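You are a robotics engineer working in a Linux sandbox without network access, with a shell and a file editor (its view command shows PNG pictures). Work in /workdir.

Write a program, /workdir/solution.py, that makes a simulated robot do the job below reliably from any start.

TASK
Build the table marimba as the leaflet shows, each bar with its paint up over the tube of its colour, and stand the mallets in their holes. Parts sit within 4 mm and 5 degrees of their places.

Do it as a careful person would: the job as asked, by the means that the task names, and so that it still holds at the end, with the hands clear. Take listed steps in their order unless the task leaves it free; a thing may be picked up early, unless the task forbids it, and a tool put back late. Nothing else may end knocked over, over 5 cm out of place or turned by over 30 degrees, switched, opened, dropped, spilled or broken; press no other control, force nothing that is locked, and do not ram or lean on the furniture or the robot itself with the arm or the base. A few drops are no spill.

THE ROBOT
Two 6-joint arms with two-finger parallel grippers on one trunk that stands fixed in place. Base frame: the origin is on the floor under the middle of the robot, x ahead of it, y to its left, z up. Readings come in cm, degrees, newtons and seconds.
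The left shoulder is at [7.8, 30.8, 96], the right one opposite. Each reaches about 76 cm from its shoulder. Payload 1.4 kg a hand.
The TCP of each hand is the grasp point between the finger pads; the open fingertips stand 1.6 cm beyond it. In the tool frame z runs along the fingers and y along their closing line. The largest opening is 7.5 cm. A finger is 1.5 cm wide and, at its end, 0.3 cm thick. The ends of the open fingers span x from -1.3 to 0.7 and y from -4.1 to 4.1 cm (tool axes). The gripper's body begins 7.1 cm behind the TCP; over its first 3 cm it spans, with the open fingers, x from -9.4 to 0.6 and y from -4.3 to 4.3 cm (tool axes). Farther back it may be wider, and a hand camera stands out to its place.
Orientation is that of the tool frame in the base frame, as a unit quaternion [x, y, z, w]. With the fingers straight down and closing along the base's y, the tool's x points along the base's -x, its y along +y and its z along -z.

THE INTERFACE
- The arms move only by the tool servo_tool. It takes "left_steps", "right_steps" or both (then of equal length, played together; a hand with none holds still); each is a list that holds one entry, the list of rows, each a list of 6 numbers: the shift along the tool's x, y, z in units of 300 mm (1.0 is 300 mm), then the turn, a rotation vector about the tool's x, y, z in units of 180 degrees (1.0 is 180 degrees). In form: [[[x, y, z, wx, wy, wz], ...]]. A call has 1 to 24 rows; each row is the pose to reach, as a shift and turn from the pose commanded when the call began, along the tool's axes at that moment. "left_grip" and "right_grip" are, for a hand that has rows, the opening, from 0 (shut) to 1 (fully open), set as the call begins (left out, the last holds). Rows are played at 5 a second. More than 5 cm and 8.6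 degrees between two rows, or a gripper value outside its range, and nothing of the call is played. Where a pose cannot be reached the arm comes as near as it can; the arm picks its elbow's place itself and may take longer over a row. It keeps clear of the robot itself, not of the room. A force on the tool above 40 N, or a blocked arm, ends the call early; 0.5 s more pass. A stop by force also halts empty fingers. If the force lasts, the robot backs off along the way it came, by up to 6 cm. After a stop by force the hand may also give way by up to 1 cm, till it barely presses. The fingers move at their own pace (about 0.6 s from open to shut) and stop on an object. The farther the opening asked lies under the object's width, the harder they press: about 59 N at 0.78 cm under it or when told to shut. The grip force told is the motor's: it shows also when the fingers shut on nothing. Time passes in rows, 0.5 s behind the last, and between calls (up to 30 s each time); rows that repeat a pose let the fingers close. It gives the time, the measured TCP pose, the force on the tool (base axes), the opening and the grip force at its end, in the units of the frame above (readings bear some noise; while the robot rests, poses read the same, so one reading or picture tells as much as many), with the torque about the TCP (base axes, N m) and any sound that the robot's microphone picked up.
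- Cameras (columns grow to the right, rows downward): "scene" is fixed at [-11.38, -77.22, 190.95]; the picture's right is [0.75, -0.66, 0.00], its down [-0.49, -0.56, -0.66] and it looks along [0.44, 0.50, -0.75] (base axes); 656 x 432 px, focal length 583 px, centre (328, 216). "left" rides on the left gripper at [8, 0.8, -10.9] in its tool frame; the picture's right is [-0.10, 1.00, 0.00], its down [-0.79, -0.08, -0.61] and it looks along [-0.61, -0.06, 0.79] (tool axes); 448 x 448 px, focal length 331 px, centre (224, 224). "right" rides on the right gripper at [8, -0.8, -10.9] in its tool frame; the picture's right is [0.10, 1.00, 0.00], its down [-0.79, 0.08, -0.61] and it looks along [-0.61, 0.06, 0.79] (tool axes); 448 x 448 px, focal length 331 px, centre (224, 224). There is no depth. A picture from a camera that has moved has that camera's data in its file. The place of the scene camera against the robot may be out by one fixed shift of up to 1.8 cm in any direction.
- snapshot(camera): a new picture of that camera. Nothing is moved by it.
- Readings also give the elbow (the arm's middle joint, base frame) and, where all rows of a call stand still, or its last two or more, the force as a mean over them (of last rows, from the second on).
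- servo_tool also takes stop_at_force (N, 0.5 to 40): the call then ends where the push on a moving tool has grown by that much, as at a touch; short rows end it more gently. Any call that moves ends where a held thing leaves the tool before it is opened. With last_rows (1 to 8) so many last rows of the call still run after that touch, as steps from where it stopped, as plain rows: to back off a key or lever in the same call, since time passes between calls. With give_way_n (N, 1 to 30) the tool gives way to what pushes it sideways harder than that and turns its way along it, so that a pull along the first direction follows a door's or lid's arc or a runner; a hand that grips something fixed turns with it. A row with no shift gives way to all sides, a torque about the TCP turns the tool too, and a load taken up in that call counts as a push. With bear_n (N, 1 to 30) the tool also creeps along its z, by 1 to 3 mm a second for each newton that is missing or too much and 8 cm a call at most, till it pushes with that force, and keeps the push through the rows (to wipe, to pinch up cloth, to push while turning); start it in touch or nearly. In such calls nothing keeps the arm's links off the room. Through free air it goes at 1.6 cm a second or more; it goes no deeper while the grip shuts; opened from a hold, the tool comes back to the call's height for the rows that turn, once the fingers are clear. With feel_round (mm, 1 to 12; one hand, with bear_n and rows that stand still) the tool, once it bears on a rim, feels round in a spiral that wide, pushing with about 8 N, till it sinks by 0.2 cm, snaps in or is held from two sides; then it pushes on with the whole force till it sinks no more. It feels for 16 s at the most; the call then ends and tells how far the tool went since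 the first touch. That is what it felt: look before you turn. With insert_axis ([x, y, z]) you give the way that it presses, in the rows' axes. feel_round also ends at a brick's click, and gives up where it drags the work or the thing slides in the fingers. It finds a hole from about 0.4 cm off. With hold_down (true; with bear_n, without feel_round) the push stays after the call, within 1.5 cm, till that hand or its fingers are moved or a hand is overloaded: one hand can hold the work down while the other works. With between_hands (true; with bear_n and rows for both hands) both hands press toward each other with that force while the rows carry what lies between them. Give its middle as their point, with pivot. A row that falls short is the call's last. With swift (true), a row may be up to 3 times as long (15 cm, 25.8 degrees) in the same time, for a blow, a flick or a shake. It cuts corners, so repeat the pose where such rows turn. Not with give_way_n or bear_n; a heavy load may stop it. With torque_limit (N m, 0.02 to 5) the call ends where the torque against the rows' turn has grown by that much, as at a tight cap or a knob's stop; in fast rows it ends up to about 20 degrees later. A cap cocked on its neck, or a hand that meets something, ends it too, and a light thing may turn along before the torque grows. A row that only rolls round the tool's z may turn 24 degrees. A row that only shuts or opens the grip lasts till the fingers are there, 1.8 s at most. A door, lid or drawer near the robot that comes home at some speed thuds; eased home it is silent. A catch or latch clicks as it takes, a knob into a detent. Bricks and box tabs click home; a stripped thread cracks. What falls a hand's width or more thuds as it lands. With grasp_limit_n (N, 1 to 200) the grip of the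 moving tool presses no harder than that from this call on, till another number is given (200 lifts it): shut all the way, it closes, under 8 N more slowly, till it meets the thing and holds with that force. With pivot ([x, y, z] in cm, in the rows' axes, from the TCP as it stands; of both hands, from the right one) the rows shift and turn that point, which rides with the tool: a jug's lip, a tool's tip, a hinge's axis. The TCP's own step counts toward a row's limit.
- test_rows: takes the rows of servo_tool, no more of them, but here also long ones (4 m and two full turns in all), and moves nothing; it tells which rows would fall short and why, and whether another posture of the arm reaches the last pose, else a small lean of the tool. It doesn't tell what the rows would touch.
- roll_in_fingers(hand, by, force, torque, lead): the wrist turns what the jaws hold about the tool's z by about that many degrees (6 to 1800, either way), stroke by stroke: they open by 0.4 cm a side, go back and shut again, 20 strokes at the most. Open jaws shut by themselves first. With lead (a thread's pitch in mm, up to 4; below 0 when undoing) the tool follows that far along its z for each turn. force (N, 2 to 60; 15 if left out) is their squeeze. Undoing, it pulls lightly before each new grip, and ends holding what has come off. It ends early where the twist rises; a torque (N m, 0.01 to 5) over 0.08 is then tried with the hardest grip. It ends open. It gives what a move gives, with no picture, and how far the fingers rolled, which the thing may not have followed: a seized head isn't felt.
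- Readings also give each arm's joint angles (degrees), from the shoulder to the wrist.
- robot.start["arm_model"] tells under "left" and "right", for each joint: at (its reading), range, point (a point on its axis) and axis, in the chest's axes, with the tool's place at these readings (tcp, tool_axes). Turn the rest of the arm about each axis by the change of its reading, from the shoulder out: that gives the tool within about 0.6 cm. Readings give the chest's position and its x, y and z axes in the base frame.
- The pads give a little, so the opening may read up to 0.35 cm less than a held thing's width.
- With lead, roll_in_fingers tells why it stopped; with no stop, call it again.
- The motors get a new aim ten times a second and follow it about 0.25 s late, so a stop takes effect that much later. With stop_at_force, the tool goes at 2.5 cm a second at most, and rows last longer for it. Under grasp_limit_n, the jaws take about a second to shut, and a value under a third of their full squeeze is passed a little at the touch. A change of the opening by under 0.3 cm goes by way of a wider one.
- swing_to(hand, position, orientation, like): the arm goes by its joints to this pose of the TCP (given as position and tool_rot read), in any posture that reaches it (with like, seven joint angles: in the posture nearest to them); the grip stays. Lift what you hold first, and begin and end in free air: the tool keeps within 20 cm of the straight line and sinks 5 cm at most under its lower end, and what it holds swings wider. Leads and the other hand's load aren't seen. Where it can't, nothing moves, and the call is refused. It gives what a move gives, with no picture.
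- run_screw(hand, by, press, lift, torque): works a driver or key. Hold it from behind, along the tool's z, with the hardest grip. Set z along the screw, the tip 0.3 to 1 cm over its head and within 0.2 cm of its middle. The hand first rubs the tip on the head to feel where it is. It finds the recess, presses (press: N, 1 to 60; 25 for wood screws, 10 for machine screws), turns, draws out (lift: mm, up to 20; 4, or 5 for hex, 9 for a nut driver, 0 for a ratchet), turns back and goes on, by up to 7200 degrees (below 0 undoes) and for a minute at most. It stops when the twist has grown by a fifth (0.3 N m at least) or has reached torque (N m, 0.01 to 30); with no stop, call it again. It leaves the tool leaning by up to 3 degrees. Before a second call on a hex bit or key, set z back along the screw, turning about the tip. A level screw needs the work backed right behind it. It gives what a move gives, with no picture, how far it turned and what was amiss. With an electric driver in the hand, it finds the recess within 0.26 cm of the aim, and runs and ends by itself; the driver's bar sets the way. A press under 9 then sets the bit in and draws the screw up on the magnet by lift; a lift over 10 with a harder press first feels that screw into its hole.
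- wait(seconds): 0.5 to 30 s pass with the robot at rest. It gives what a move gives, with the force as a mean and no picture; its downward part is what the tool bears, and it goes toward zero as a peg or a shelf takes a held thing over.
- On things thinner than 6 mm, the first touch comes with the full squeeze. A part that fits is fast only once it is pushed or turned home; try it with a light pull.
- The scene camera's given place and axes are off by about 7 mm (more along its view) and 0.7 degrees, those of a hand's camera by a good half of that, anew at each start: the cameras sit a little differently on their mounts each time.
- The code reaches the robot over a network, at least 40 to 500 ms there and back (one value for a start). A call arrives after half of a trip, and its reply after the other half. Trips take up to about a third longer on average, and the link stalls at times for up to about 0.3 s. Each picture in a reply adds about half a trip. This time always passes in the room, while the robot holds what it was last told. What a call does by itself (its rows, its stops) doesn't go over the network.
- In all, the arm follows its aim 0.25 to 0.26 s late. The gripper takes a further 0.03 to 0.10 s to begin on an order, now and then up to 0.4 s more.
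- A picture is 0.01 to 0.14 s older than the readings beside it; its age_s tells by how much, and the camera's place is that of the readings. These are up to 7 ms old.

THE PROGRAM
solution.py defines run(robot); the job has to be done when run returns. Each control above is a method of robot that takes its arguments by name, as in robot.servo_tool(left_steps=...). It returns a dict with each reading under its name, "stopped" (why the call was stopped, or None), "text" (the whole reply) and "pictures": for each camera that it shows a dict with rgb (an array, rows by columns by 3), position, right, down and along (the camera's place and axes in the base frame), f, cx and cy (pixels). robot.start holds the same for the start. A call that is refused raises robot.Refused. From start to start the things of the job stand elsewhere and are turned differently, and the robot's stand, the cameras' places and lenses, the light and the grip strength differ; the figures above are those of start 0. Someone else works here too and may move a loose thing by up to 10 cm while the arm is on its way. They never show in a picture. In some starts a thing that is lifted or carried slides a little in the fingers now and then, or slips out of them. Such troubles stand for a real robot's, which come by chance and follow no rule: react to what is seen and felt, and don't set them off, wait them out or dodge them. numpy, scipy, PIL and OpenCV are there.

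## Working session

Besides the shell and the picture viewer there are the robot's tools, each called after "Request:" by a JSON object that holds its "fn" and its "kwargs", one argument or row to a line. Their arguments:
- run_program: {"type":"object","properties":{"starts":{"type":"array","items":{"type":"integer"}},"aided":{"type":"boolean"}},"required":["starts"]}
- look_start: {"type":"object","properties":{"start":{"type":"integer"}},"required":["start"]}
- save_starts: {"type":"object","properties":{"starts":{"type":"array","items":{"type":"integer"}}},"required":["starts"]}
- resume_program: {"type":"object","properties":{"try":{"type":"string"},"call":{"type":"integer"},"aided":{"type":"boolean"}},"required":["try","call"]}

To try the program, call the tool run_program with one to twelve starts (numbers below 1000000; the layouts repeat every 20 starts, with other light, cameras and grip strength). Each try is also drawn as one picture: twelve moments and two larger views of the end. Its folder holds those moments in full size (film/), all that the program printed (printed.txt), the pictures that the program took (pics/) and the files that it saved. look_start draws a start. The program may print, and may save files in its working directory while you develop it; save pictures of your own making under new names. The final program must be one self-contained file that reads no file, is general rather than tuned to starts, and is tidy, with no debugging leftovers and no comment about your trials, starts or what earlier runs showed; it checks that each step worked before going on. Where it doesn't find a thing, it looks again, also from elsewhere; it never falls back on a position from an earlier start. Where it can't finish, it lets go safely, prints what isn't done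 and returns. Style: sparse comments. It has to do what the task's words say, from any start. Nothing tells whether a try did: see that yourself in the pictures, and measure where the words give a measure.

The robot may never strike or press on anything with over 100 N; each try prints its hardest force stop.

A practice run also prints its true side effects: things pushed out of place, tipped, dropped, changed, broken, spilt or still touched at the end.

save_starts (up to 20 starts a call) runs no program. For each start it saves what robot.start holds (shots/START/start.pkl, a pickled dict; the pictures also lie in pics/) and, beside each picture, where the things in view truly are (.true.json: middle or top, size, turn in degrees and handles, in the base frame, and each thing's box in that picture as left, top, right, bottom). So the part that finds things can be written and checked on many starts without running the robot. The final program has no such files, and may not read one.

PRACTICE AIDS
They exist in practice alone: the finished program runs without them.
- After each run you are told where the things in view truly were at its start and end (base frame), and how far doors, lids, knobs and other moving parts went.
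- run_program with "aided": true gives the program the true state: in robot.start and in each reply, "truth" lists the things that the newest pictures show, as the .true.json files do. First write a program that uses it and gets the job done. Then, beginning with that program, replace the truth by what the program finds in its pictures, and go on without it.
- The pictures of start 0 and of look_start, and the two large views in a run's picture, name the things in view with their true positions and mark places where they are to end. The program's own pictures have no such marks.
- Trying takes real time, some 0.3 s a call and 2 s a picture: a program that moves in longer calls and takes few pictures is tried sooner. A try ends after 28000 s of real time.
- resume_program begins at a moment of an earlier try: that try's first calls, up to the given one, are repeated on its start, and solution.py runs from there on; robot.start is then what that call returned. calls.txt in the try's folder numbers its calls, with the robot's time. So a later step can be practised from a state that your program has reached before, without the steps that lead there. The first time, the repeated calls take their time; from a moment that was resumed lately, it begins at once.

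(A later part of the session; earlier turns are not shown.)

```bash
cd /workdir/dev; cat src/a_geo.py src/b_shapes.py
```

```text
"""Builds the table marimba in the leaflet's order: tubes, rails, bars, mallets.

Lengths are in cm and angles in degrees. Poses are 4 x 4 matrices, or stacks of them.
"""
import itertools
from collections import namedtuple
from contextlib import suppress
from functools import partial

import cv2
import numpy as np
from scipy.spatial import ConvexHull
from scipy.spatial.transform import Rotation

X, Y, Z = 0, 1, 2
RAD = np.pi / 180
RANDOM = np.random.default_rng(1)


# ---------------------------------------------------------------- poses

def shift(x=0.0, y=0.0, z=0.0):
    p = np.stack(np.broadcast_arrays(x, y, z), -1)
    T = np.zeros(p.shape[:-1] + (4, 4)) + np.eye(4)
    T[..., :3, 3] = p
    return T


def turn(axis, degrees):
    a, i, j = np.radians(degrees), (axis + 1) % 3, (axis + 2) % 3
    T = np.zeros(np.shape(a) + (4, 4)) + np.eye(4)
    T[..., i, i] = T[..., j, j] = np.cos(a)
    T[..., j, i], T[..., i, j] = np.sin(a), -np.sin(a)
    return T


def pose(rotation, position):
    T = shift(*np.moveaxis(np.asarray(position, float), -1, 0))
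    T[..., :3, :3] = rotation.as_matrix()
    return T


def inv(T):
    return np.linalg.inv(T)


def place(T, points):
    return np.asarray(points, float) @ np.swapaxes(T[..., :3, :3], -1, -2) + (T[..., None, :3, 3] if T.ndim > 2 else T[:3, 3])


def exp(twist):
    return pose(Rotation.from_rotvec(twist[..., 3:] * RAD), twist[..., :3])


def log(T):
    return np.concatenate([T[..., :3, 3], Rotation.from_matrix(T[..., :3, :3]).as_rotvec() / RAD], -1)


def adjoint(T):
    R = T[:3, :3]
    return np.block([[R, np.cross(T[:3, 3], R.T).T * RAD], [np.zeros((3, 3)), R]])


def norm(v):
    return np.linalg.norm(v, axis=-1)


def unit(v):
    return v / np.maximum(norm(v), 1e-9)[..., None]


def yaw_of(T):
    return np.arctan2(T[..., Y, X], T[..., X, X]) / RAD


def lean_of(T):
    return np.arccos(np.clip(T[..., Z, Z], -1, 1)) / RAD


def between(A, B, steps):
    """Poses on the straight way from A to B, at the fractions in steps."""
    return A @ exp(np.outer(steps, log(inv(A) @ B)))


def grid(*axes):
    return [a.ravel() for a in np.meshgrid(*axes, indexing='ij')]


DOWN = turn(Y, 180)


def reaching(heading, tilt):
    """Tool attitude with level jaws, the fingers leaning from straight down toward the heading."""
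    return turn(Z, heading) @ turn(Y, -np.asarray(tilt, float)) @ DOWN


# ---------------------------------------------------------------- arm kinematics

UPPER, FORE, WRIST = 26.4, 25.22, 7.4
TOOL = DOWN @ shift(4.4, 0, 16.63)
JOINT_AXES = (Z, Y, Y, Y, X, Z)
JOINT_LOW = np.array([-100, -40, 0, -74, -88, -118])
JOINT_HIGH = np.array([100, 118, 160, 101, 88, 118])
LINKS = (np.eye(4), shift(x=2), shift(z=UPPER), shift(z=FORE), DOWN @ shift(z=-WRIST), np.eye(4))


def joint_frames(base, q):
    frames, T = [], base
    for k, axis in enumerate(JOINT_AXES):
        T = T @ LINKS[k] @ turn(axis, q[..., k])
        frames.append(T)
    return frames + [T @ TOOL]


def forward(base, q):
    return joint_frames(base, q)[-1]


def inverse(base, T):
    """Joint angles for a tool pose, and the room left to the nearest limit (below 0: out of reach)."""
    W = inv(base) @ T @ inv(TOOL)
    yaw = np.arctan2(W[..., Y, 3], W[..., X, 3]) / RAD
    W = turn(Z, -yaw) @ W
    swing = -np.arcsin(np.clip(W[..., Y, Z], -1, 1)) / RAD
    pitch = np.arctan2(-W[..., X, Z], -W[..., Z, Z]) % (2 * np.pi)
    roll = np.arctan2(W[..., Y, X], W[..., Y, Y]) / RAD
    out, up = W[..., X, 3] - 2 - WRIST * np.sin(pitch), W[..., Z, 3] - WRIST * np.cos(pitch)
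    span = np.hypot(out, up)
    bend = np.arccos(np.clip((span ** 2 - UPPER ** 2 - FORE ** 2) / (2 * UPPER * FORE), -1, 1))
    lift = np.arctan2(out, up) - np.arctan2(FORE * np.sin(bend), UPPER + FORE * np.cos(bend))
    q = np.stack([yaw, lift / RAD, bend / RAD, (pitch - lift - bend) / RAD, swing, roll], -1)
    return q, np.minimum(np.minimum(q - JOINT_LOW, JOINT_HIGH - q)[..., [0, 1, 3, 4, 5]].min(-1),
                         np.minimum(5 * (UPPER + FORE - span), JOINT_HIGH[2] - q[..., 2]))


# ---------------------------------------------------------------- shapes

PAINTS = ('red', 'orange', 'yellow', 'green', 'teal', 'blue', 'purple', 'white')
SLOT_Y = (3.5 - np.arange(8)) * 4.4
FEET, SHELF_TOP, BOARD_TOP, BOARD_Y, DOWEL_TOP = 0.2, 9.49, 11.18, 20.0, 12.45
DOWEL_X = {1: 5.48, -1: 3.46}
TUBE_HEIGHT = (7.8, 6.95, 6.22, 5.86, 5.21, 4.67, 4.16, 3.92)
COLLAR, COLLAR_RADIUS = 1.4, 1.95
RAIL_TOP, FELT_TOP, PIN_TOP, END_PIN, RAIL_HOLE = 1.6, 1.88, 3.9, 15.42, 20.03
BAR_LENGTH = 19 - 0.8 * np.arange(8)
BAR_WIDTH, BAR_TOP = 3.53, 1.16
MALLET_HALF, MALLET_HEAD, MALLET_LEVEL, MALLET_DEPTH = 9.4, 8.1, 2.3, 3.95
FACES = 14


def ring(radius, z, count, x=0.0, y=0.0):
    a = np.arange(count) * 2 * np.pi / count
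    return np.c_[x + radius * np.cos(a), y + radius * np.sin(a), np.full(count, z)]


def corners(x0, x1, y0, y1, z):
    return np.array([[x0, y0, z], [x1, y0, z], [x1, y1, z], [x0, y1, z]], float)


class Solids:
    """Convex bodies, each as its planes and a ball round it."""

    def __init__(self, planes=(), balls=()):
        self.planes, self.balls = np.reshape(planes, (-1, FACES, 4)), np.reshape(balls, (-1, 4))

    @staticmethod
    def hull(points):
        planes = np.unique(ConvexHull(points).equations.round(5), axis=0)
        assert len(planes) <= FACES
        middle = (points.min(0) + points.max(0)) / 2
        return Solids(np.resize(planes, (FACES, 4)), [*middle, norm(points - middle).max()])

    @staticmethod
    def join(many):
        many = [Solids(), *many]
        return Solids(np.concatenate([s.planes for s in many]), np.concatenate([s.balls for s in many]))

    def moved(self, T, grow=0.0):
        return Solids(self.planes @ inv(T) - [0, 0, 0, grow], np.c_[place(T, self.balls[:, :3]), self.balls[:, 3] + grow])

    def hide(self, points):
        """Which points are hidden from an eye at the origin."""
        centre, radius = self.balls[:, :3], self.balls[:, 3]
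        along = unit(points) @ centre.T
        i, k = np.nonzero(((centre ** 2).sum(1) - along ** 2 < radius ** 2) & (along - radius < norm(points)[:, None]))
        rate = (self.planes[k, :, :3] @ points[i, :, None])[..., 0]
        t = -(self.planes[k, :, 3] + 0.03) / np.where(abs(rate) < 1e-9, 1e-9, rate)
        hit = np.where(rate < 0, t, 0).max(1, initial=0) < np.where(rate >= 0, t, 1).min(1, initial=1)
        return np.bincount(i[hit], minlength=len(points)) > 0

    def tops(self, points):
        """The height of the highest body over each point (x, y), or 0."""
        top = np.zeros(len(points))
        for planes, ball in zip(self.planes, self.balls):
            i = np.nonzero(norm(points - ball[:2]) < ball[3])[0]
            rate = np.where(abs(planes[:, Z]) < 1e-6, 1e-6, planes[:, Z])
            z = -(points[i] @ planes[:, :2].T + planes[:, 3]) / rate
            high, low = np.where(rate > 0, z, 99).min(1), np.where(rate < 0, z, -99).max(1)
            top[i] = np.maximum(top[i], high * (high > low))
        return top

    def distance(self, points, radii, most=3.0):
        """The least gap between the bodies and each set of balls in a stack."""
        flat = points.reshape(-1, 3)
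        radii = np.broadcast_to(radii, points.shape[:-1]).ravel()
        gap = np.full(len(flat), most)
        low, high = flat.min(0), flat.max(0)
        for planes, ball in zip(self.planes, self.balls):
            if norm(ball[:3] - np.clip(ball[:3], low, high)) < ball[3] + radii.max() + most:
                i = np.nonzero(((flat - ball[:3]) ** 2).sum(1) < (ball[3] + radii + most) ** 2)[0]
                gap[i] = np.minimum(gap[i], (planes[:, :3] @ flat[i].T + planes[:, 3:]).max(0) - radii[i])
        return gap.reshape(points.shape[:-1]).min(-1)


class Shape:
    """What a thing shows (edges, round outlines, coloured spots), the room that it fills, and its holes or tip (probes)."""

    def __init__(self):
        self.edges, self.rods, self.balls, self.probes = np.zeros((0, 2, 3)), [], [], []
        self.spots, self.colours = np.zeros((0, 3)), np.zeros(0, str)
        self.solids, self.fences, self.skin = Solids(), Solids(), np.zeros((0, 3))

    def path(self, points, closed=True, step=0.25):
        points = np.asarray(points, float)
        for a, b in list(zip(points, np.roll(points, -1, 0)))[:None if closed else -1]:
            n = max(1, round(norm(b - a) / step))
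            middles = a + np.outer((np.arange(n) + 0.5) / n, b - a)
            self.edges = np.r_[self.edges, np.stack([middles, np.tile((b - a) / n, (n, 1))], 1)]

    def circle(self, radius, z, count=32, x=0.0, y=0.0):
        self.path(ring(radius / np.cos(np.pi / count), z, count, x, y), step=9)

    def fill(self, points, opaque=True):
        if opaque:
            self.solids = Solids.join([self.solids, Solids.hull(points)])
        self.fences = Solids.join([self.fences, Solids.hull(points)])
        self.skin = np.r_[self.skin, points]

    def prism(self, base, height, step=0.25):
        top = base + [0, 0, height]
        self.fill(np.r_[base, top])
        self.path(base, step=step)
        self.path(top, step=step)
        for a, b in zip(base, top):
            self.path([a, b], False)

    def rod(self, radius, z0, z1, x=0.0, y=0.0, opaque=None):
        count = max(3, round((z1 - z0) / 0.3))
        self.rods += [(x, y, z0 + (z1 - z0) * (k + 0.5) / count, radius, (z1 - z0) / count) for k in range(count)]
        if opaque is not None:
            self.fill(np.r_[ring(radius, z0, 12, x, y), ring(radius, z1, 12, x, y)], opaque)

    def paint(self, colour, points):
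        self.spots, self.colours = np.r_[self.spots, points], np.r_[self.colours, [colour] * len(points)]

    def outline(self, eye):
        """Edge points and the step along the edge at each, as seen from the eye."""
        found = [self.edges]
        if self.rods:
            rods = np.array(self.rods)
            to_eye = (eye - rods[:, :3]) * [1, 1, 0]
            c = np.minimum(rods[:, 3] / norm(to_eye), 1)[:, None]
            for side in (1, -1):
                out = c * unit(to_eye) + side * np.sqrt(1 - c * c) * np.cross([0, 0, 1], unit(to_eye))
                found.append(np.stack([rods[:, :3] + rods[:, 3:4] * out, rods[:, 4:] * [0, 0, side]], 1))
        for centre, radius in self.balls:
            c, to_eye = radius / norm(eye - centre), unit(eye - centre)
            u = unit(np.cross(to_eye, [0.3, 0.5, 0.8]))
            out = ring(radius * np.sqrt(max(1 - c * c, 0)), 0, 32) @ [u, np.cross(to_eye, u), to_eye]
            found.append(np.stack([centre + c * radius * to_eye + out, np.cross(to_eye, out) * np.pi / 16], 1))
        return np.moveaxis(np.concatenate(found), 1, 0)


def frame_shape():
    s = Shape()
    for side, half in ((1, 7.6), (-1, 5.63)):
        s.prism(corners(-half, half, side * 19, side * 21, FEET), BOARD_TOP - FEET, 0.35)
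        s.circle(0.55, BOARD_TOP, 16, 0, side * BOARD_Y)
        for x in (DOWEL_X[side], -DOWEL_X[side]):
            s.rod(0.3, BOARD_TOP, DOWEL_TOP - 0.3, x, side * BOARD_Y)
            s.fill(np.r_[ring(0.35, BOARD_TOP, 4, x, side * BOARD_Y), ring(0.35, DOWEL_TOP, 4, x, side * BOARD_Y)], False)
        s.paint('wood', [[-half, side * BOARD_Y, z] for z in (2, 5, 8, 10)])
    s.prism(corners(-2.8, 2.8, -19, 19, SHELF_TOP - 0.96), 0.96, 0.5)
    s.prism(corners(-4.96, 4.96, -19, 19, FEET), 1.35, 0.6)
    front = np.array([[1, 0, 0, 0], [-0.05, 1, 0, 0], [0, 0, 1, 0], [-6.36, 0, 0, 1]]).T
    s.prism(place(front, corners(0, 0.95, -19, 19, 7.39)), 3.06, 0.5)
    for k, y in enumerate(SLOT_Y):
        s.circle(1.725 - 0.048 * k, SHELF_TOP, 32, 0, y)
        diamond = np.array([[0, 1.58, 0], [0, 0, 1.03], [0, -1.58, 0], [0, 0, -1.03]])
        s.path(place(front, diamond + [0, y, 8.79]), step=0.35)
        s.paint(PAINTS[k], place(front, diamond * 0.35 + [0, y, 8.79]))
        s.paint('wood', [[-3.5, y, FEET + 1.35]])
    return s


def tube_shape(k):
    s, top = Shape(), TUBE_HEIGHT[k]
    for radius, z in ((COLLAR_RADIUS, top), (1.375 - 0.05 * k, top), (COLLAR_RADIUS, top - COLLAR), (1.57 - 0.05 * k, 0)):
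        s.circle(radius, z)
    s.probes.append([0, 0, 0])
    s.rod(COLLAR_RADIUS, top - COLLAR, top, opaque=True)
    s.rod(1.69 - 0.05 * k, 0.2, top - COLLAR, opaque=True)
    s.paint(PAINTS[k], np.r_[ring(1.65 - 0.025 * k, top, 10), ring(COLLAR_RADIUS, top - 0.6, 10)])
    s.paint('bamboo', np.r_[ring(1.69 - 0.05 * k, (top - COLLAR) / 2, 6), ring(1.69 - 0.05 * k, 0.7, 6), ring(0.8, 0, 3), [[0, 0, top]]])
    return s


def rail_shape(sides=(1, -1)):
    s, reach = Shape(), np.array([-(-1 in sides), 1 in sides])
    s.prism(corners(-0.7, 0.7, *21.3 * reach, 0), RAIL_TOP, 0.4)
    s.prism(corners(-0.5, 0.5, *18 * reach, RAIL_TOP), FELT_TOP - RAIL_TOP, 0.5)
    for side in sides:
        s.circle(0.33, RAIL_TOP, 12, 0, side * RAIL_HOLE)
        s.paint('wood', [[x, side * y, RAIL_TOP] for x in (-0.45, 0.45) for y in (18.6, 19.3, 20.8)])
        s.probes.append([0, side * RAIL_HOLE, 0])
        for y in side * SLOT_Y[:4] * END_PIN / SLOT_Y[0]:
            s.rod(0.15, FELT_TOP, PIN_TOP - 0.2, 0, y)
            s.fill(np.r_[ring(0.2, FELT_TOP, 4, 0, y), ring(0.2, PIN_TOP, 4, 0, y)], False)
            s.paint('felt', [[0, y - 1.4, FELT_TOP], [0, y + 1.4, FELT_TOP]])
    return s


def bar_shape(k):
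    s, half, w = Shape(), BAR_LENGTH[k] / 2, BAR_WIDTH / 2
    s.prism(corners(-half, half, -w, w, 0), BAR_TOP)
    for side in (1, -1):
        s.path([[side * (half - 2.4), -w, BAR_TOP], [side * (half - 2.4), w, BAR_TOP]], False)
        s.circle(0.28, BAR_TOP, 10, side * 0.556 * half)
        s.probes.append([side * 0.556 * half, 0, 0])
        s.paint(PAINTS[k], corners(side * (half - 1.8), side * (half - 0.6), -1.1, 1.1, BAR_TOP))
        s.paint('rosewood', np.r_[corners(side * (half - 3.1), side * 1.5, -1.1, 1.1, BAR_TOP),
                                  corners(side * (half - 0.8), side * 2.5, -1.1, 1.1, 0)])
    return s


def mallet_shape():
    s = Shape()
    s.rod(0.5, 0.4 - MALLET_HALF, MALLET_HEAD - 1.2, opaque=True)
    s.probes.append([0, 0, -MALLET_HALF])
    s.balls = [(np.array([0, 0, MALLET_HEAD]), 1.25), (np.array([0, 0, 0.5 - MALLET_HALF]), 0.5)]
    s.fill(np.r_[ring(1.2, MALLET_HEAD, 6), [[0, 0, MALLET_HEAD - 1.2], [0, 0, MALLET_HEAD + 1.2]]])
    s.paint('rubber', np.r_[ring(1.2, MALLET_HEAD, 8), ring(0.85, MALLET_HEAD + 0.85, 6), ring(0.85, MALLET_HEAD - 0.85, 6)])
    s.paint('beech', np.concatenate([ring(0.5, z, 4) for z in (-8.5, -7, -3, 0, 3, 6.3)]))
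    return s


def rest_shape():
    s = Shape()
    s.prism(corners(-6.9, 6.9, -1.6, 1.6, 0), 0.4)
    for x, y in itertools.product((-5.5, 5.5), (-1.05, 1.05)):
        s.prism(corners(x - 0.5, x + 0.5, y - 0.5, y + 0.5, 0.4), 2.2)
    s.paint('beech', np.r_[corners(-5.5, 5.5, -1.05, 1.05, 2.6), corners(-3, 3, -1.2, 1.2, 0.4)])
    return s


FINGER = np.array([[0.84, 2.27, -5.5], [0.57, 0.75, -1.15], [0.55, 0.27, 1.6], [0.47, 0.02, 1.6], [-0.55, 0.02, 1.6],
                   [-1.68, 0.01, 0.37], [-3.1, 0.1, -1.33], [-6.1, 0.09, -3.83],
                   [0.6, 0.2, -5.5], [-7.5, 0.1, -5.5], [-7.5, 2.2, -5.5], [-0.55, 0.25, 1.6]])


def finger_shape(opening):
    s = Shape()
    for side in (1, -1):
        f = (FINGER + [0, opening / 2, 0]) * [1, side, 1]
        s.fill(f[[1, 2, 3, 4, 5, 6, 8, 11]])
        s.fill(f[[0, 1, 6, 7, 8, 9, 10]])
        s.path(f[:8], False, 0.12)
    s.fill(np.r_[corners(-9.4, 0.9, -4.6, 4.6, -5.6), corners(-9.4, 0.9, -4.6, 4.6, -13)])
    return s
```

```bash
cd /workdir/dev; cat src/c_view.py src/d_belief.py src/e_arm.py
```

```text
# ---------------------------------------------------------------- pictures

# hue and its spread; the range of saturation; the range of saturation plus brightness against the table (logarithms)
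COLOURS = {
    'red': (4, 11, 0.3, 9, 0.5, 9), 'orange': (33, 8, 0.4, 9, 0.85, 9), 'yellow': (55, 8, 0.45, 9, 0.85, 9),
    'green': (145, 20, 0.25, 9, 0.1, 9), 'teal': (180, 11, 0.35, 9, 0.3, 9), 'blue': (207, 11, 0.3, 9, 0, 9),
    'purple': (275, 24, 0.22, 9, -0.2, 9), 'white': (0, 999, -1, 0.3, 0.38, 9), 'felt': (138, 20, 0.18, 9, -0.6, 0.6),
    'wood': (25, 11, 0.22, 0.9, -0.2, 0.95), 'rosewood': (-5, 25, 0.03, 0.5, -0.5, 0.7), 'bamboo': (53, 13, 0.12, 9, -1.5, 0.8),
    'beech': (42, 8, 0.22, 0.7, 0.1, 1.1), 'rubber': (0, 999, -1, 0.28, -9, -0.15),
}

Fit = namedtuple('Fit', 'twist doubt length edges spots colour paint surprise')


def strength(change):
    grey = change.mean(-1)
    return np.sqrt(grey ** 2 + 4 * ((change - grey[..., None]) ** 2).mean(-1))


class View:
    """One picture, with the maps of edges and colours that shapes are matched against."""

    def __init__(self, picture):
        self.f, self.centre = picture['f'], np.array([picture['cx'], picture['cy']]) - 0.5
        self.image = cv2.GaussianBlur(picture['rgb'].astype(np.float32) + 20, (0, 0), 0.6)
        self.size = np.array(self.image.shape[1::-1])
        self.free = np.ones(self.image.shape[:2], np.uint8)
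        self.tint, self.maps = np.zeros(3, np.float32), {}

    def project(self, points):
        return points[..., :2] / np.maximum(points[..., 2:], 0.5) * self.f + self.centre

    def rays(self, pixels):
        return np.c_[(pixels - self.centre) / self.f, np.ones(len(pixels))]

    def shows(self, points, border=4):
        pixels = self.project(points)
        return (points[..., Z] > 2) & (pixels > border).all(-1) & (pixels < self.size - 1 - border).all(-1)

    def index(self, points):
        x, y = np.moveaxis(np.clip(self.project(points) + 0.5, 0, self.size - 1).astype(int), -1, 0)
        return y, x

    def cover(self, points):
        cv2.fillConvexPoly(self.free, cv2.convexHull(self.project(points).astype(np.int32)), 0)

    def neutral(self, chart):
        chart = chart * self.free
        chart[..., [0, -1], :] = chart[..., [0, -1]] = 0
        return chart

    def colour(self, name, grow=0):
        """From -1 to 1: how much each pixel, or the best one near it, looks like the colour."""
        if grow:
            if (name, grow) not in self.maps:
                self.maps[name, grow] = cv2.dilate(cv2.erode(self.colour(name), np.ones((2, 2))), np.ones((2 * grow + 2,) * 2))
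            return self.maps[name, grow]
        if 'hue' not in self.maps:
            r, g, b = cv2.split(np.log(self.image) - self.tint)
            u, v = r - (g + b) / 2, (g - b) * 0.866
            self.maps['hue'] = np.arctan2(v, u) / RAD, np.hypot(u, v), np.hypot(u, v) + np.maximum(np.maximum(r, g), b)
        if name not in self.maps:
            (hue, sat, glow), (mean, spread, s0, s1, l0, l1) = self.maps['hue'], COLOURS[name]
            room = np.minimum(2 * (1.25 - abs((hue - mean + 180) % 360 - 180) / spread), np.minimum(glow - l0, l1 - glow) / 0.12)
            self.maps[name] = self.neutral(np.clip(np.minimum(room, np.minimum(sat - s0, s1 - sat) / 0.07), -1, 1).astype(np.float32))
        return self.maps[name]

    def ridges(self, blur):
        """Edges in eight directions, smeared, less their surroundings."""
        if 'edges' not in self.maps:
            r, g, b = cv2.split(np.log(self.image))
            slopes = [(cv2.Sobel(c, -1, 1, 0) / 8, cv2.Sobel(c, -1, 0, 1) / 8) for c in ((r + g + b) / 3, (r - b) * 0.8, (r + b - 2 * g) * 0.5)]
            xx, xy, yy = (sum(s[i] * s[j] for s in slopes) for i, j in ((0, 0), (0, 1), (1, 1)))
            across = [np.sqrt(abs(xx * c * c + xy * (2 * c * s) + yy * s * s)) for c, s, _ in ring(1, 0, 16)[:8].tolist()]
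            self.maps['edges'] = [np.clip((across[k] - 1.2 * across[k - 4]) / 0.06, 0, 1) * self.free for k in range(8)]
        if blur not in self.maps:
            wide = [cv2.GaussianBlur(cv2.dilate(e, np.ones((2 * blur + 1,) * 2)), (0, 0), blur) for e in self.maps['edges']]
            self.maps[blur] = self.neutral(np.array([w - 0.7 * cv2.blur(w, (14 * blur + 1,) * 2) for w in wide]))
        return self.maps[blur]

    def edges(self, shape, T, others):
        """The shape's edge points in sight: places on it, pixels, normals in the picture, weights."""
        points, steps = shape.outline(inv(T)[:3, 3])
        seen = place(T, points)
        i = np.nonzero(self.shows(seen))[0]
        i = i[~Solids.join([others, shape.solids.moved(T)]).hide(seen[i])]
        pixels = self.project(seen[i])
        along = (self.project(place(T, points[i] + steps[i] / 100)) - pixels) * 100
        return points[i], pixels, unit(along[:, ::-1] * [1, -1]), np.minimum(norm(along) / 4, 1)

    def spots(self, shape, T, others):
        seen = place(T, shape.spots)
        i = np.nonzero(self.shows(seen))[0]
        return i[~Solids.join([others, shape.solids.moved(T)]).hide(seen[i])]

    def colour_score(self, shape, spots, poses, grow=0):
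        """The sum of the spots' likeness to their colours, for each pose."""
        score = np.zeros(len(poses))
        for name in set(shape.colours[spots]):
            score += self.colour(name, grow)[self.index(place(poses, shape.spots[spots][shape.colours[spots] == name]))].sum(1)
        return score

    def match(self, pixels, normals, reach):
        """The way along each normal to the likeliest edge, and that edge's strength."""
        k = np.arange(-reach - 0.5, reach + 0.6, 0.5)
        line = pixels[:, None] + k[:, None] * normals[:, None]
        strip = sum(cv2.remap(self.image, (line + side * normals[:, None, ::-1] * [1, -1]).astype(np.float32), None,
                              cv2.INTER_LINEAR, borderMode=cv2.BORDER_REPLICATE) for side in (-1.2, 0, 1.2))
        g, k = strength((strip[:, 2:] - strip[:, :-2]) / strip.mean(1, keepdims=True)), k[1:-1]
        peaks = np.where((g[:, 1:-1] >= g[:, 2:]) & (g[:, 1:-1] > g[:, :-2]), g[:, 1:-1], 0)
        j = 1 + (np.minimum(peaks, 0.15 + 0.2 * peaks) * np.exp(-(k[1:-1] / reach) ** 2)).argmax(1)
        i = np.arange(len(pixels))
        left, middle, right = g[i, j - 1], g[i, j], g[i, j + 1]
        return k[j] + np.clip((left - right) / np.minimum(left - 2 * middle + right, -1e-6), -1, 1) / 4, peaks[i, j - 1]

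    def slopes(self, T, points, normals):
        """How far each edge point moves along its normal for a small twist of the pose."""
        seen = place(T, points)
        pull = np.c_[normals, -(normals * seen[:, :2]).sum(1) / seen[:, Z]] * self.f / seen[:, 2:] @ T[:3, :3]
        return np.c_[pull, np.cross(points, pull) * RAD]

    def search(self, shape, T, doubt, others, seeded):
        """The twist of the pose, within the doubt, that lays the shape best on the edges and colours."""
        points, _, normals, weights = self.edges(shape, T, others)
        if weights.sum() < 8:
            return np.zeros(6)
        slopes = self.slopes(T, points, normals) * np.sqrt(weights / weights.sum())[:, None]
        root = np.linalg.cholesky(np.linalg.inv(np.linalg.inv(doubt) + seeded * slopes.T @ slopes / 12))
        reach = np.linalg.norm(slopes @ root)
        i = np.searchsorted(np.cumsum(weights), (np.arange(140) + 0.5) / 140 * weights.sum())
        points, ways = points[i], np.round(np.arctan2(normals[i, 1], normals[i, 0]) / np.pi * 8).astype(int) % 8
        spots = self.spots(shape, T, others)
        best, scale, count = np.zeros((1, 6)), 1.0, 1200 if reach > 5 else 360
        while reach * scale > 0.7:
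            tries = np.r_[best, np.repeat(best, count // len(best), 0) + RANDOM.normal(size=(count, 6)) * scale * 1.2]
            poses = T @ exp(tries @ root.T)
            score = 60 * self.ridges(3 if reach * scale > 5 else 1)[(ways, *self.index(place(poses, points)))].mean(1)
            score += self.colour_score(shape, spots, poses) * min(1, 16 / max(len(spots), 1)) - (tries ** 2).sum(1) / 2
            best, scale, count = tries[np.argsort(-score)[:20]], scale * 0.55, 360
        return root @ best[0]

    def fit(self, shape, T, doubt, others, seeded=False):
        """Fits the shape near the pose; None if too little of it is in sight."""
        twist, trust = self.search(shape, T, doubt, others, seeded), np.linalg.inv(doubt)
        for reach in (4, 3, 2):
            now = T @ exp(twist)
            points, pixels, normals, weights = self.edges(shape, now, others)
            if weights.sum() < 8:
                return None
            gaps, peaks = self.match(pixels, normals, reach)
            slopes, step = self.slopes(now, points, normals), np.zeros(6)
            for _ in range(5):
                w = weights * np.minimum(peaks / 0.1, 1) / (1 + ((gaps - slopes @ step) * 3 / reach) ** 2) ** 2
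                known = slopes.T @ (slopes * w[:, None]) + trust
                step = np.linalg.solve(known, slopes.T @ (w * gaps) - trust @ twist)
            twist = log(exp(twist) @ exp(step))
        hits = weights * np.minimum(peaks / 0.08, 1) * (abs(gaps - slopes @ step) < 0.8)
        spots = self.spots(shape, now, others)
        likeness = [self.colour_score(shape, s, now[None])[0] / max(len(s), 2) for s in (spots, spots[shape.colours[spots] == shape.colours[:1]])]
        return Fit(twist, np.linalg.inv(known), weights.sum(), hits.sum() / weights.sum(), len(spots), *likeness, twist @ trust @ twist)

# ---------------------------------------------------------------- what is where

class Belief:
    """A Kalman filter over the errors of the arms, the cameras and the things."""

    def __init__(self):
        self.nodes, self.P = [], np.zeros((0, 0))

    def add(self, node):
        self.nodes.append(node)
        self.P = np.pad(self.P, (0, 6))
        return slice(len(self.P) - 6, len(self.P))

    def fade(self, slot, keep, noise):
        self.P[slot] *= keep
        self.P[:, slot] *= keep
        self.P[slot, slot] += noise

    def link(self, thing, camera):
        """How the errors bear on the thing's pose as the camera sees it, and the doubt about that pose."""
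        A = adjoint(inv(thing.world())) @ (thing.jacobian() - camera.jacobian())
        return A, A @ self.P @ A.T + spread(0.02, 0.12)

    def learn(self, A, doubt, fit):
        gain = self.P @ A.T @ np.linalg.inv(doubt)
        self.P = self.P - gain @ (doubt - fit.doubt) @ gain.T
        self.P = (self.P + self.P.T) / 2
        change = gain @ fit.twist
        for node in self.nodes:
            node.correct(change[node.slot])


def spread(move, rotate):
    return np.diag(np.r_[np.broadcast_to(move, 3), np.broadcast_to(rotate, 3)] ** 2.0)


class Node:
    """A pose that rides on another one."""

    def __init__(self, belief, parent, T, noise):
        self.belief, self.slot = belief, belief.add(self)
        self.attach(parent, T, noise)

    def attach(self, parent, T, noise):
        self.parent, self.T = parent, T
        self.belief.fade(self.slot, 0, noise)

    def loosen(self, noise):
        self.belief.fade(self.slot, 1, noise)

    def world(self):
        return self.parent.world() @ self.T if self.parent else self.T

    def jacobian(self):
        J = self.parent.jacobian() if self.parent else np.zeros((6, len(self.belief.P)))
        J[:, self.slot] = adjoint(self.world())
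        return J

    def correct(self, change):
        self.T = self.T @ exp(change)


class Joints:
    """The tool's pose by the joint readings, their unknown offsets and the play of the first joint."""
    PLAY = 0.17

    def __init__(self, belief, base, q):
        self.belief, self.slot, self.base, self.q = belief, belief.add(self), base, q
        self.offset, self.play = np.zeros(6), 0.0
        belief.fade(self.slot, 0, np.diag([0.7, 0.8, 1.0, 2.5, 2.5, 2.5]) ** 2)

    def move(self, q):
        self.play = np.clip(self.play - (q[0] - self.q[0]), -self.PLAY, self.PLAY)
        self.q = q

    def true(self):
        return self.q + self.offset + [self.play, 0, 0, 0, 0, 0]

    def world(self):
        return forward(self.base, self.true())

    def jacobian(self):
        J = np.zeros((6, len(self.belief.P)))
        J[:, self.slot] = np.array([adjoint(T)[:, 3 + a] for T, a in zip(joint_frames(self.base, self.true()), JOINT_AXES)]).T
        return J

    def correct(self, change):
        self.offset = self.offset + change


class Thing(Node):
    def __init__(self, belief, kind, number, shape):
        super().__init__(belief, None, np.eye(4), 0)
        self.kind, self.number, self.shape = kind, number, shape
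        self.name = f'{PAINTS[number]} {kind}' if kind in ('tube', 'bar') else kind
        self.found, self.fallen, self.match = False, False, 0.0

    def level_doubt(self, move, rotate):
        """Doubts that are given along the parent's axes, in the thing's own."""
        axes = np.kron(np.eye(2), self.T[:3, :3]) * [1, 1, 1, 1, 1, self.kind not in ('tube', 'mallet')]
        return axes.T @ spread(move, rotate) @ axes

    def set_on(self, parent, T, move, rotate):
        self.T, self.found = T, True
        self.attach(parent, T, self.level_doubt(move, rotate))

    def slide(self, move, rotate):
        """It may have slid in the fingers that hold it."""
        A = adjoint(inv(self.T))
        self.loosen(A @ spread(move, rotate) @ A.T)

    def nudge(self, move, rotate):
        """It may have slid on what it stands on."""
        self.loosen(self.level_doubt((move, move, 0), (0, 0, rotate)))

# ---------------------------------------------------------------- arms

FULL_OPENING = 7.5
MOUNT_TURN = {1: (-28.47, -31.36, 91.82), -1: (-30.58, -27.7, 81.12)}
DRAG = np.array([0.28, 1.0, 0.47, 0.45, 0.36, 0.32])  # joint friction: how far each joint trails its command
STIFFNESS = np.array([140, 140, 140, 17.5, 17.5, 17.5])  # N cm for each degree
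SAG = np.array([0, 0.1, 0.2, 0, 0, 0])
PART_WEIGHT = 0.35


def camera_pose(picture):
    return pose(Rotation.from_matrix(np.c_[picture['right'], picture['down'], picture['along']]), picture['position'])


def tool_pose(reply, name):
    return pose(Rotation.from_quat(reply[name + '_tool_rot']), reply[name + '_position'])


def camera_mount(side):
    return exp(np.r_[8, 0.8 * side, -10.9, MOUNT_TURN[side]])


def hand_balls(opening, side):
    """Balls (x, y, z, radius) that fill the hand, in the tool's frame."""
    edges = [(0, 1, 4), (1, 2, 5), (3, 8, 8), (4, 5, 3), (5, 7, 5), (11, 10, 6), (0, 10, 4)]
    finger = np.concatenate([np.linspace(FINGER[a], FINGER[b], n) for a, b, n in edges]) + [0, opening / 2, 0]
    body = np.c_[tuple(grid([-0.9, -4.4, -7.9], [-2.9, 0, 2.9], [-7.8, -11]))]
    camera = place(camera_mount(side), np.c_[tuple(grid([-1.4, 0, 1.4], [-1.4, 1.4], [-0.6, -1.7]))])
    parts = ((np.r_[finger, finger * [1, -1, 1]], 0), (body, 1.9), (camera, 1.2),
             ([[5.5, 0.4 * side, -12], [2.5, 0, -12]], 1.5), ([[-4.4, 0, -15.5]], 4.2))
    return np.concatenate([np.c_[points, np.full(len(points), radius)] for points, radius in parts])


class Arm:
    def __init__(self, belief, start, name):
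        self.name, self.side = name, 1 if name == 'left' else -1
        self.base = shift(6, 30 * self.side, 96)
        self.command = tool_pose(start, name)
        self.mount = camera_mount(self.side)
        self.joints = Joints(belief, self.base, inverse(self.base, self.command)[0])
        self.hand = Node(belief, self.joints, np.eye(4), spread(0.2, 0.3))
        self.camera = Node(belief, self.hand, self.mount, spread(0.4, 0.3))
        self.held, self.fingers_seen, self.lead, self.gain = None, 0, np.zeros(6), 0.3
        self.read(start)

    def read(self, reply):
        self.opening, self.force = reply[self.name + '_width'], np.array(reply[self.name + '_force'])
        self.moved_to(tool_pose(reply, self.name))

    def moved_to(self, reading):
        """Takes a new reading. What the offsets don't explain is known less well the farther the arm went."""
        q = inverse(self.base, reading)[0]
        way = abs(q - self.joints.q).max()
        keep = np.exp(-way / 30 - min(way, 0.5) / 25)
        self.joints.move(q)
        self.hand.T = exp(keep * log(self.hand.T))
        self.hand.belief.fade(self.hand.slot, keep, (1 - keep ** 2) * spread(0.2, 0.3))

    def pose(self):
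        return self.hand.world()

    def solve(self, T):
        """True joint angles for true hand poses, and the room to the limits of the motors."""
        q, room = inverse(self.base, T @ inv(self.hand.T))
        motor = q - self.joints.offset
        room = np.minimum(room, np.minimum(motor - JOINT_LOW, JOINT_HIGH - motor)[..., [0, 1, 3, 4, 5]].min(-1))
        return q, room

    def at(self, q):
        return forward(self.base, q) @ self.hand.T

    def balls(self, T, opening=None):
        """Centres and radii of the balls that fill the arm at a stack of hand poses."""
        hand = hand_balls(self.opening if opening is None else opening, self.side)
        frames = joint_frames(self.base, self.solve(T)[0])
        elbow, wrist, swivel = (frames[k][..., :3, 3] for k in (2, 3, 4))
        links = [swivel, (swivel + wrist) / 2] + [wrist + (elbow - wrist) * t for t in np.linspace(0, 1, 6)]
        return np.concatenate([place(T, hand[:, :3]), np.stack(links, -2)], -2), np.r_[hand[:, 3], [4.2] * len(links)]

    def trim(self, q):
        """Rows are relative: a steady miss of the aim means that the robot's command differs from the one noted here."""
        miss = log(inv(forward(self.base, q)) @ self.joints.world())
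        self.command = self.command @ exp(self.gain * np.clip(miss, -1.5, 1.5))
        self.gain = max(0.6 * self.gain, 0.2)

    def strain(self, q, push):
        """How far the joints' commands must lie beyond the joints for the fingertips to push with a force."""
        *frames, tool = joint_frames(self.base, q)
        tip = place(tool, [0, 0, 1.6])
        return np.array([np.cross(tip - T[:3, 3], push) @ T[:3, axis] for T, axis in zip(frames, JOINT_AXES)]) / STIFFNESS

    def commands(self, path, push):
        """Tool poses to command for a path of true joint angles. Each joint's command leads it by its friction."""
        way, true, play = [], self.joints.true(), np.array([self.joints.play, 0, 0, 0, 0, 0])
        push = np.add(push, [0, 0, PART_WEIGHT if self.held else 0])
        for q in path:
            going = abs(q - true) > 0.04
            self.lead, true = np.where(going, np.sign(q - true), self.lead), np.where(going, q, true)
            play[0] = -Joints.PLAY * self.lead[0] if going[0] else play[0]
            way.append(true - self.joints.offset - play - SAG + self.lead * DRAG + self.strain(q, push))
        return forward(self.base, np.maximum(way + way[-1:], np.where(np.arange(6) == 2, 4, -999)))
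```

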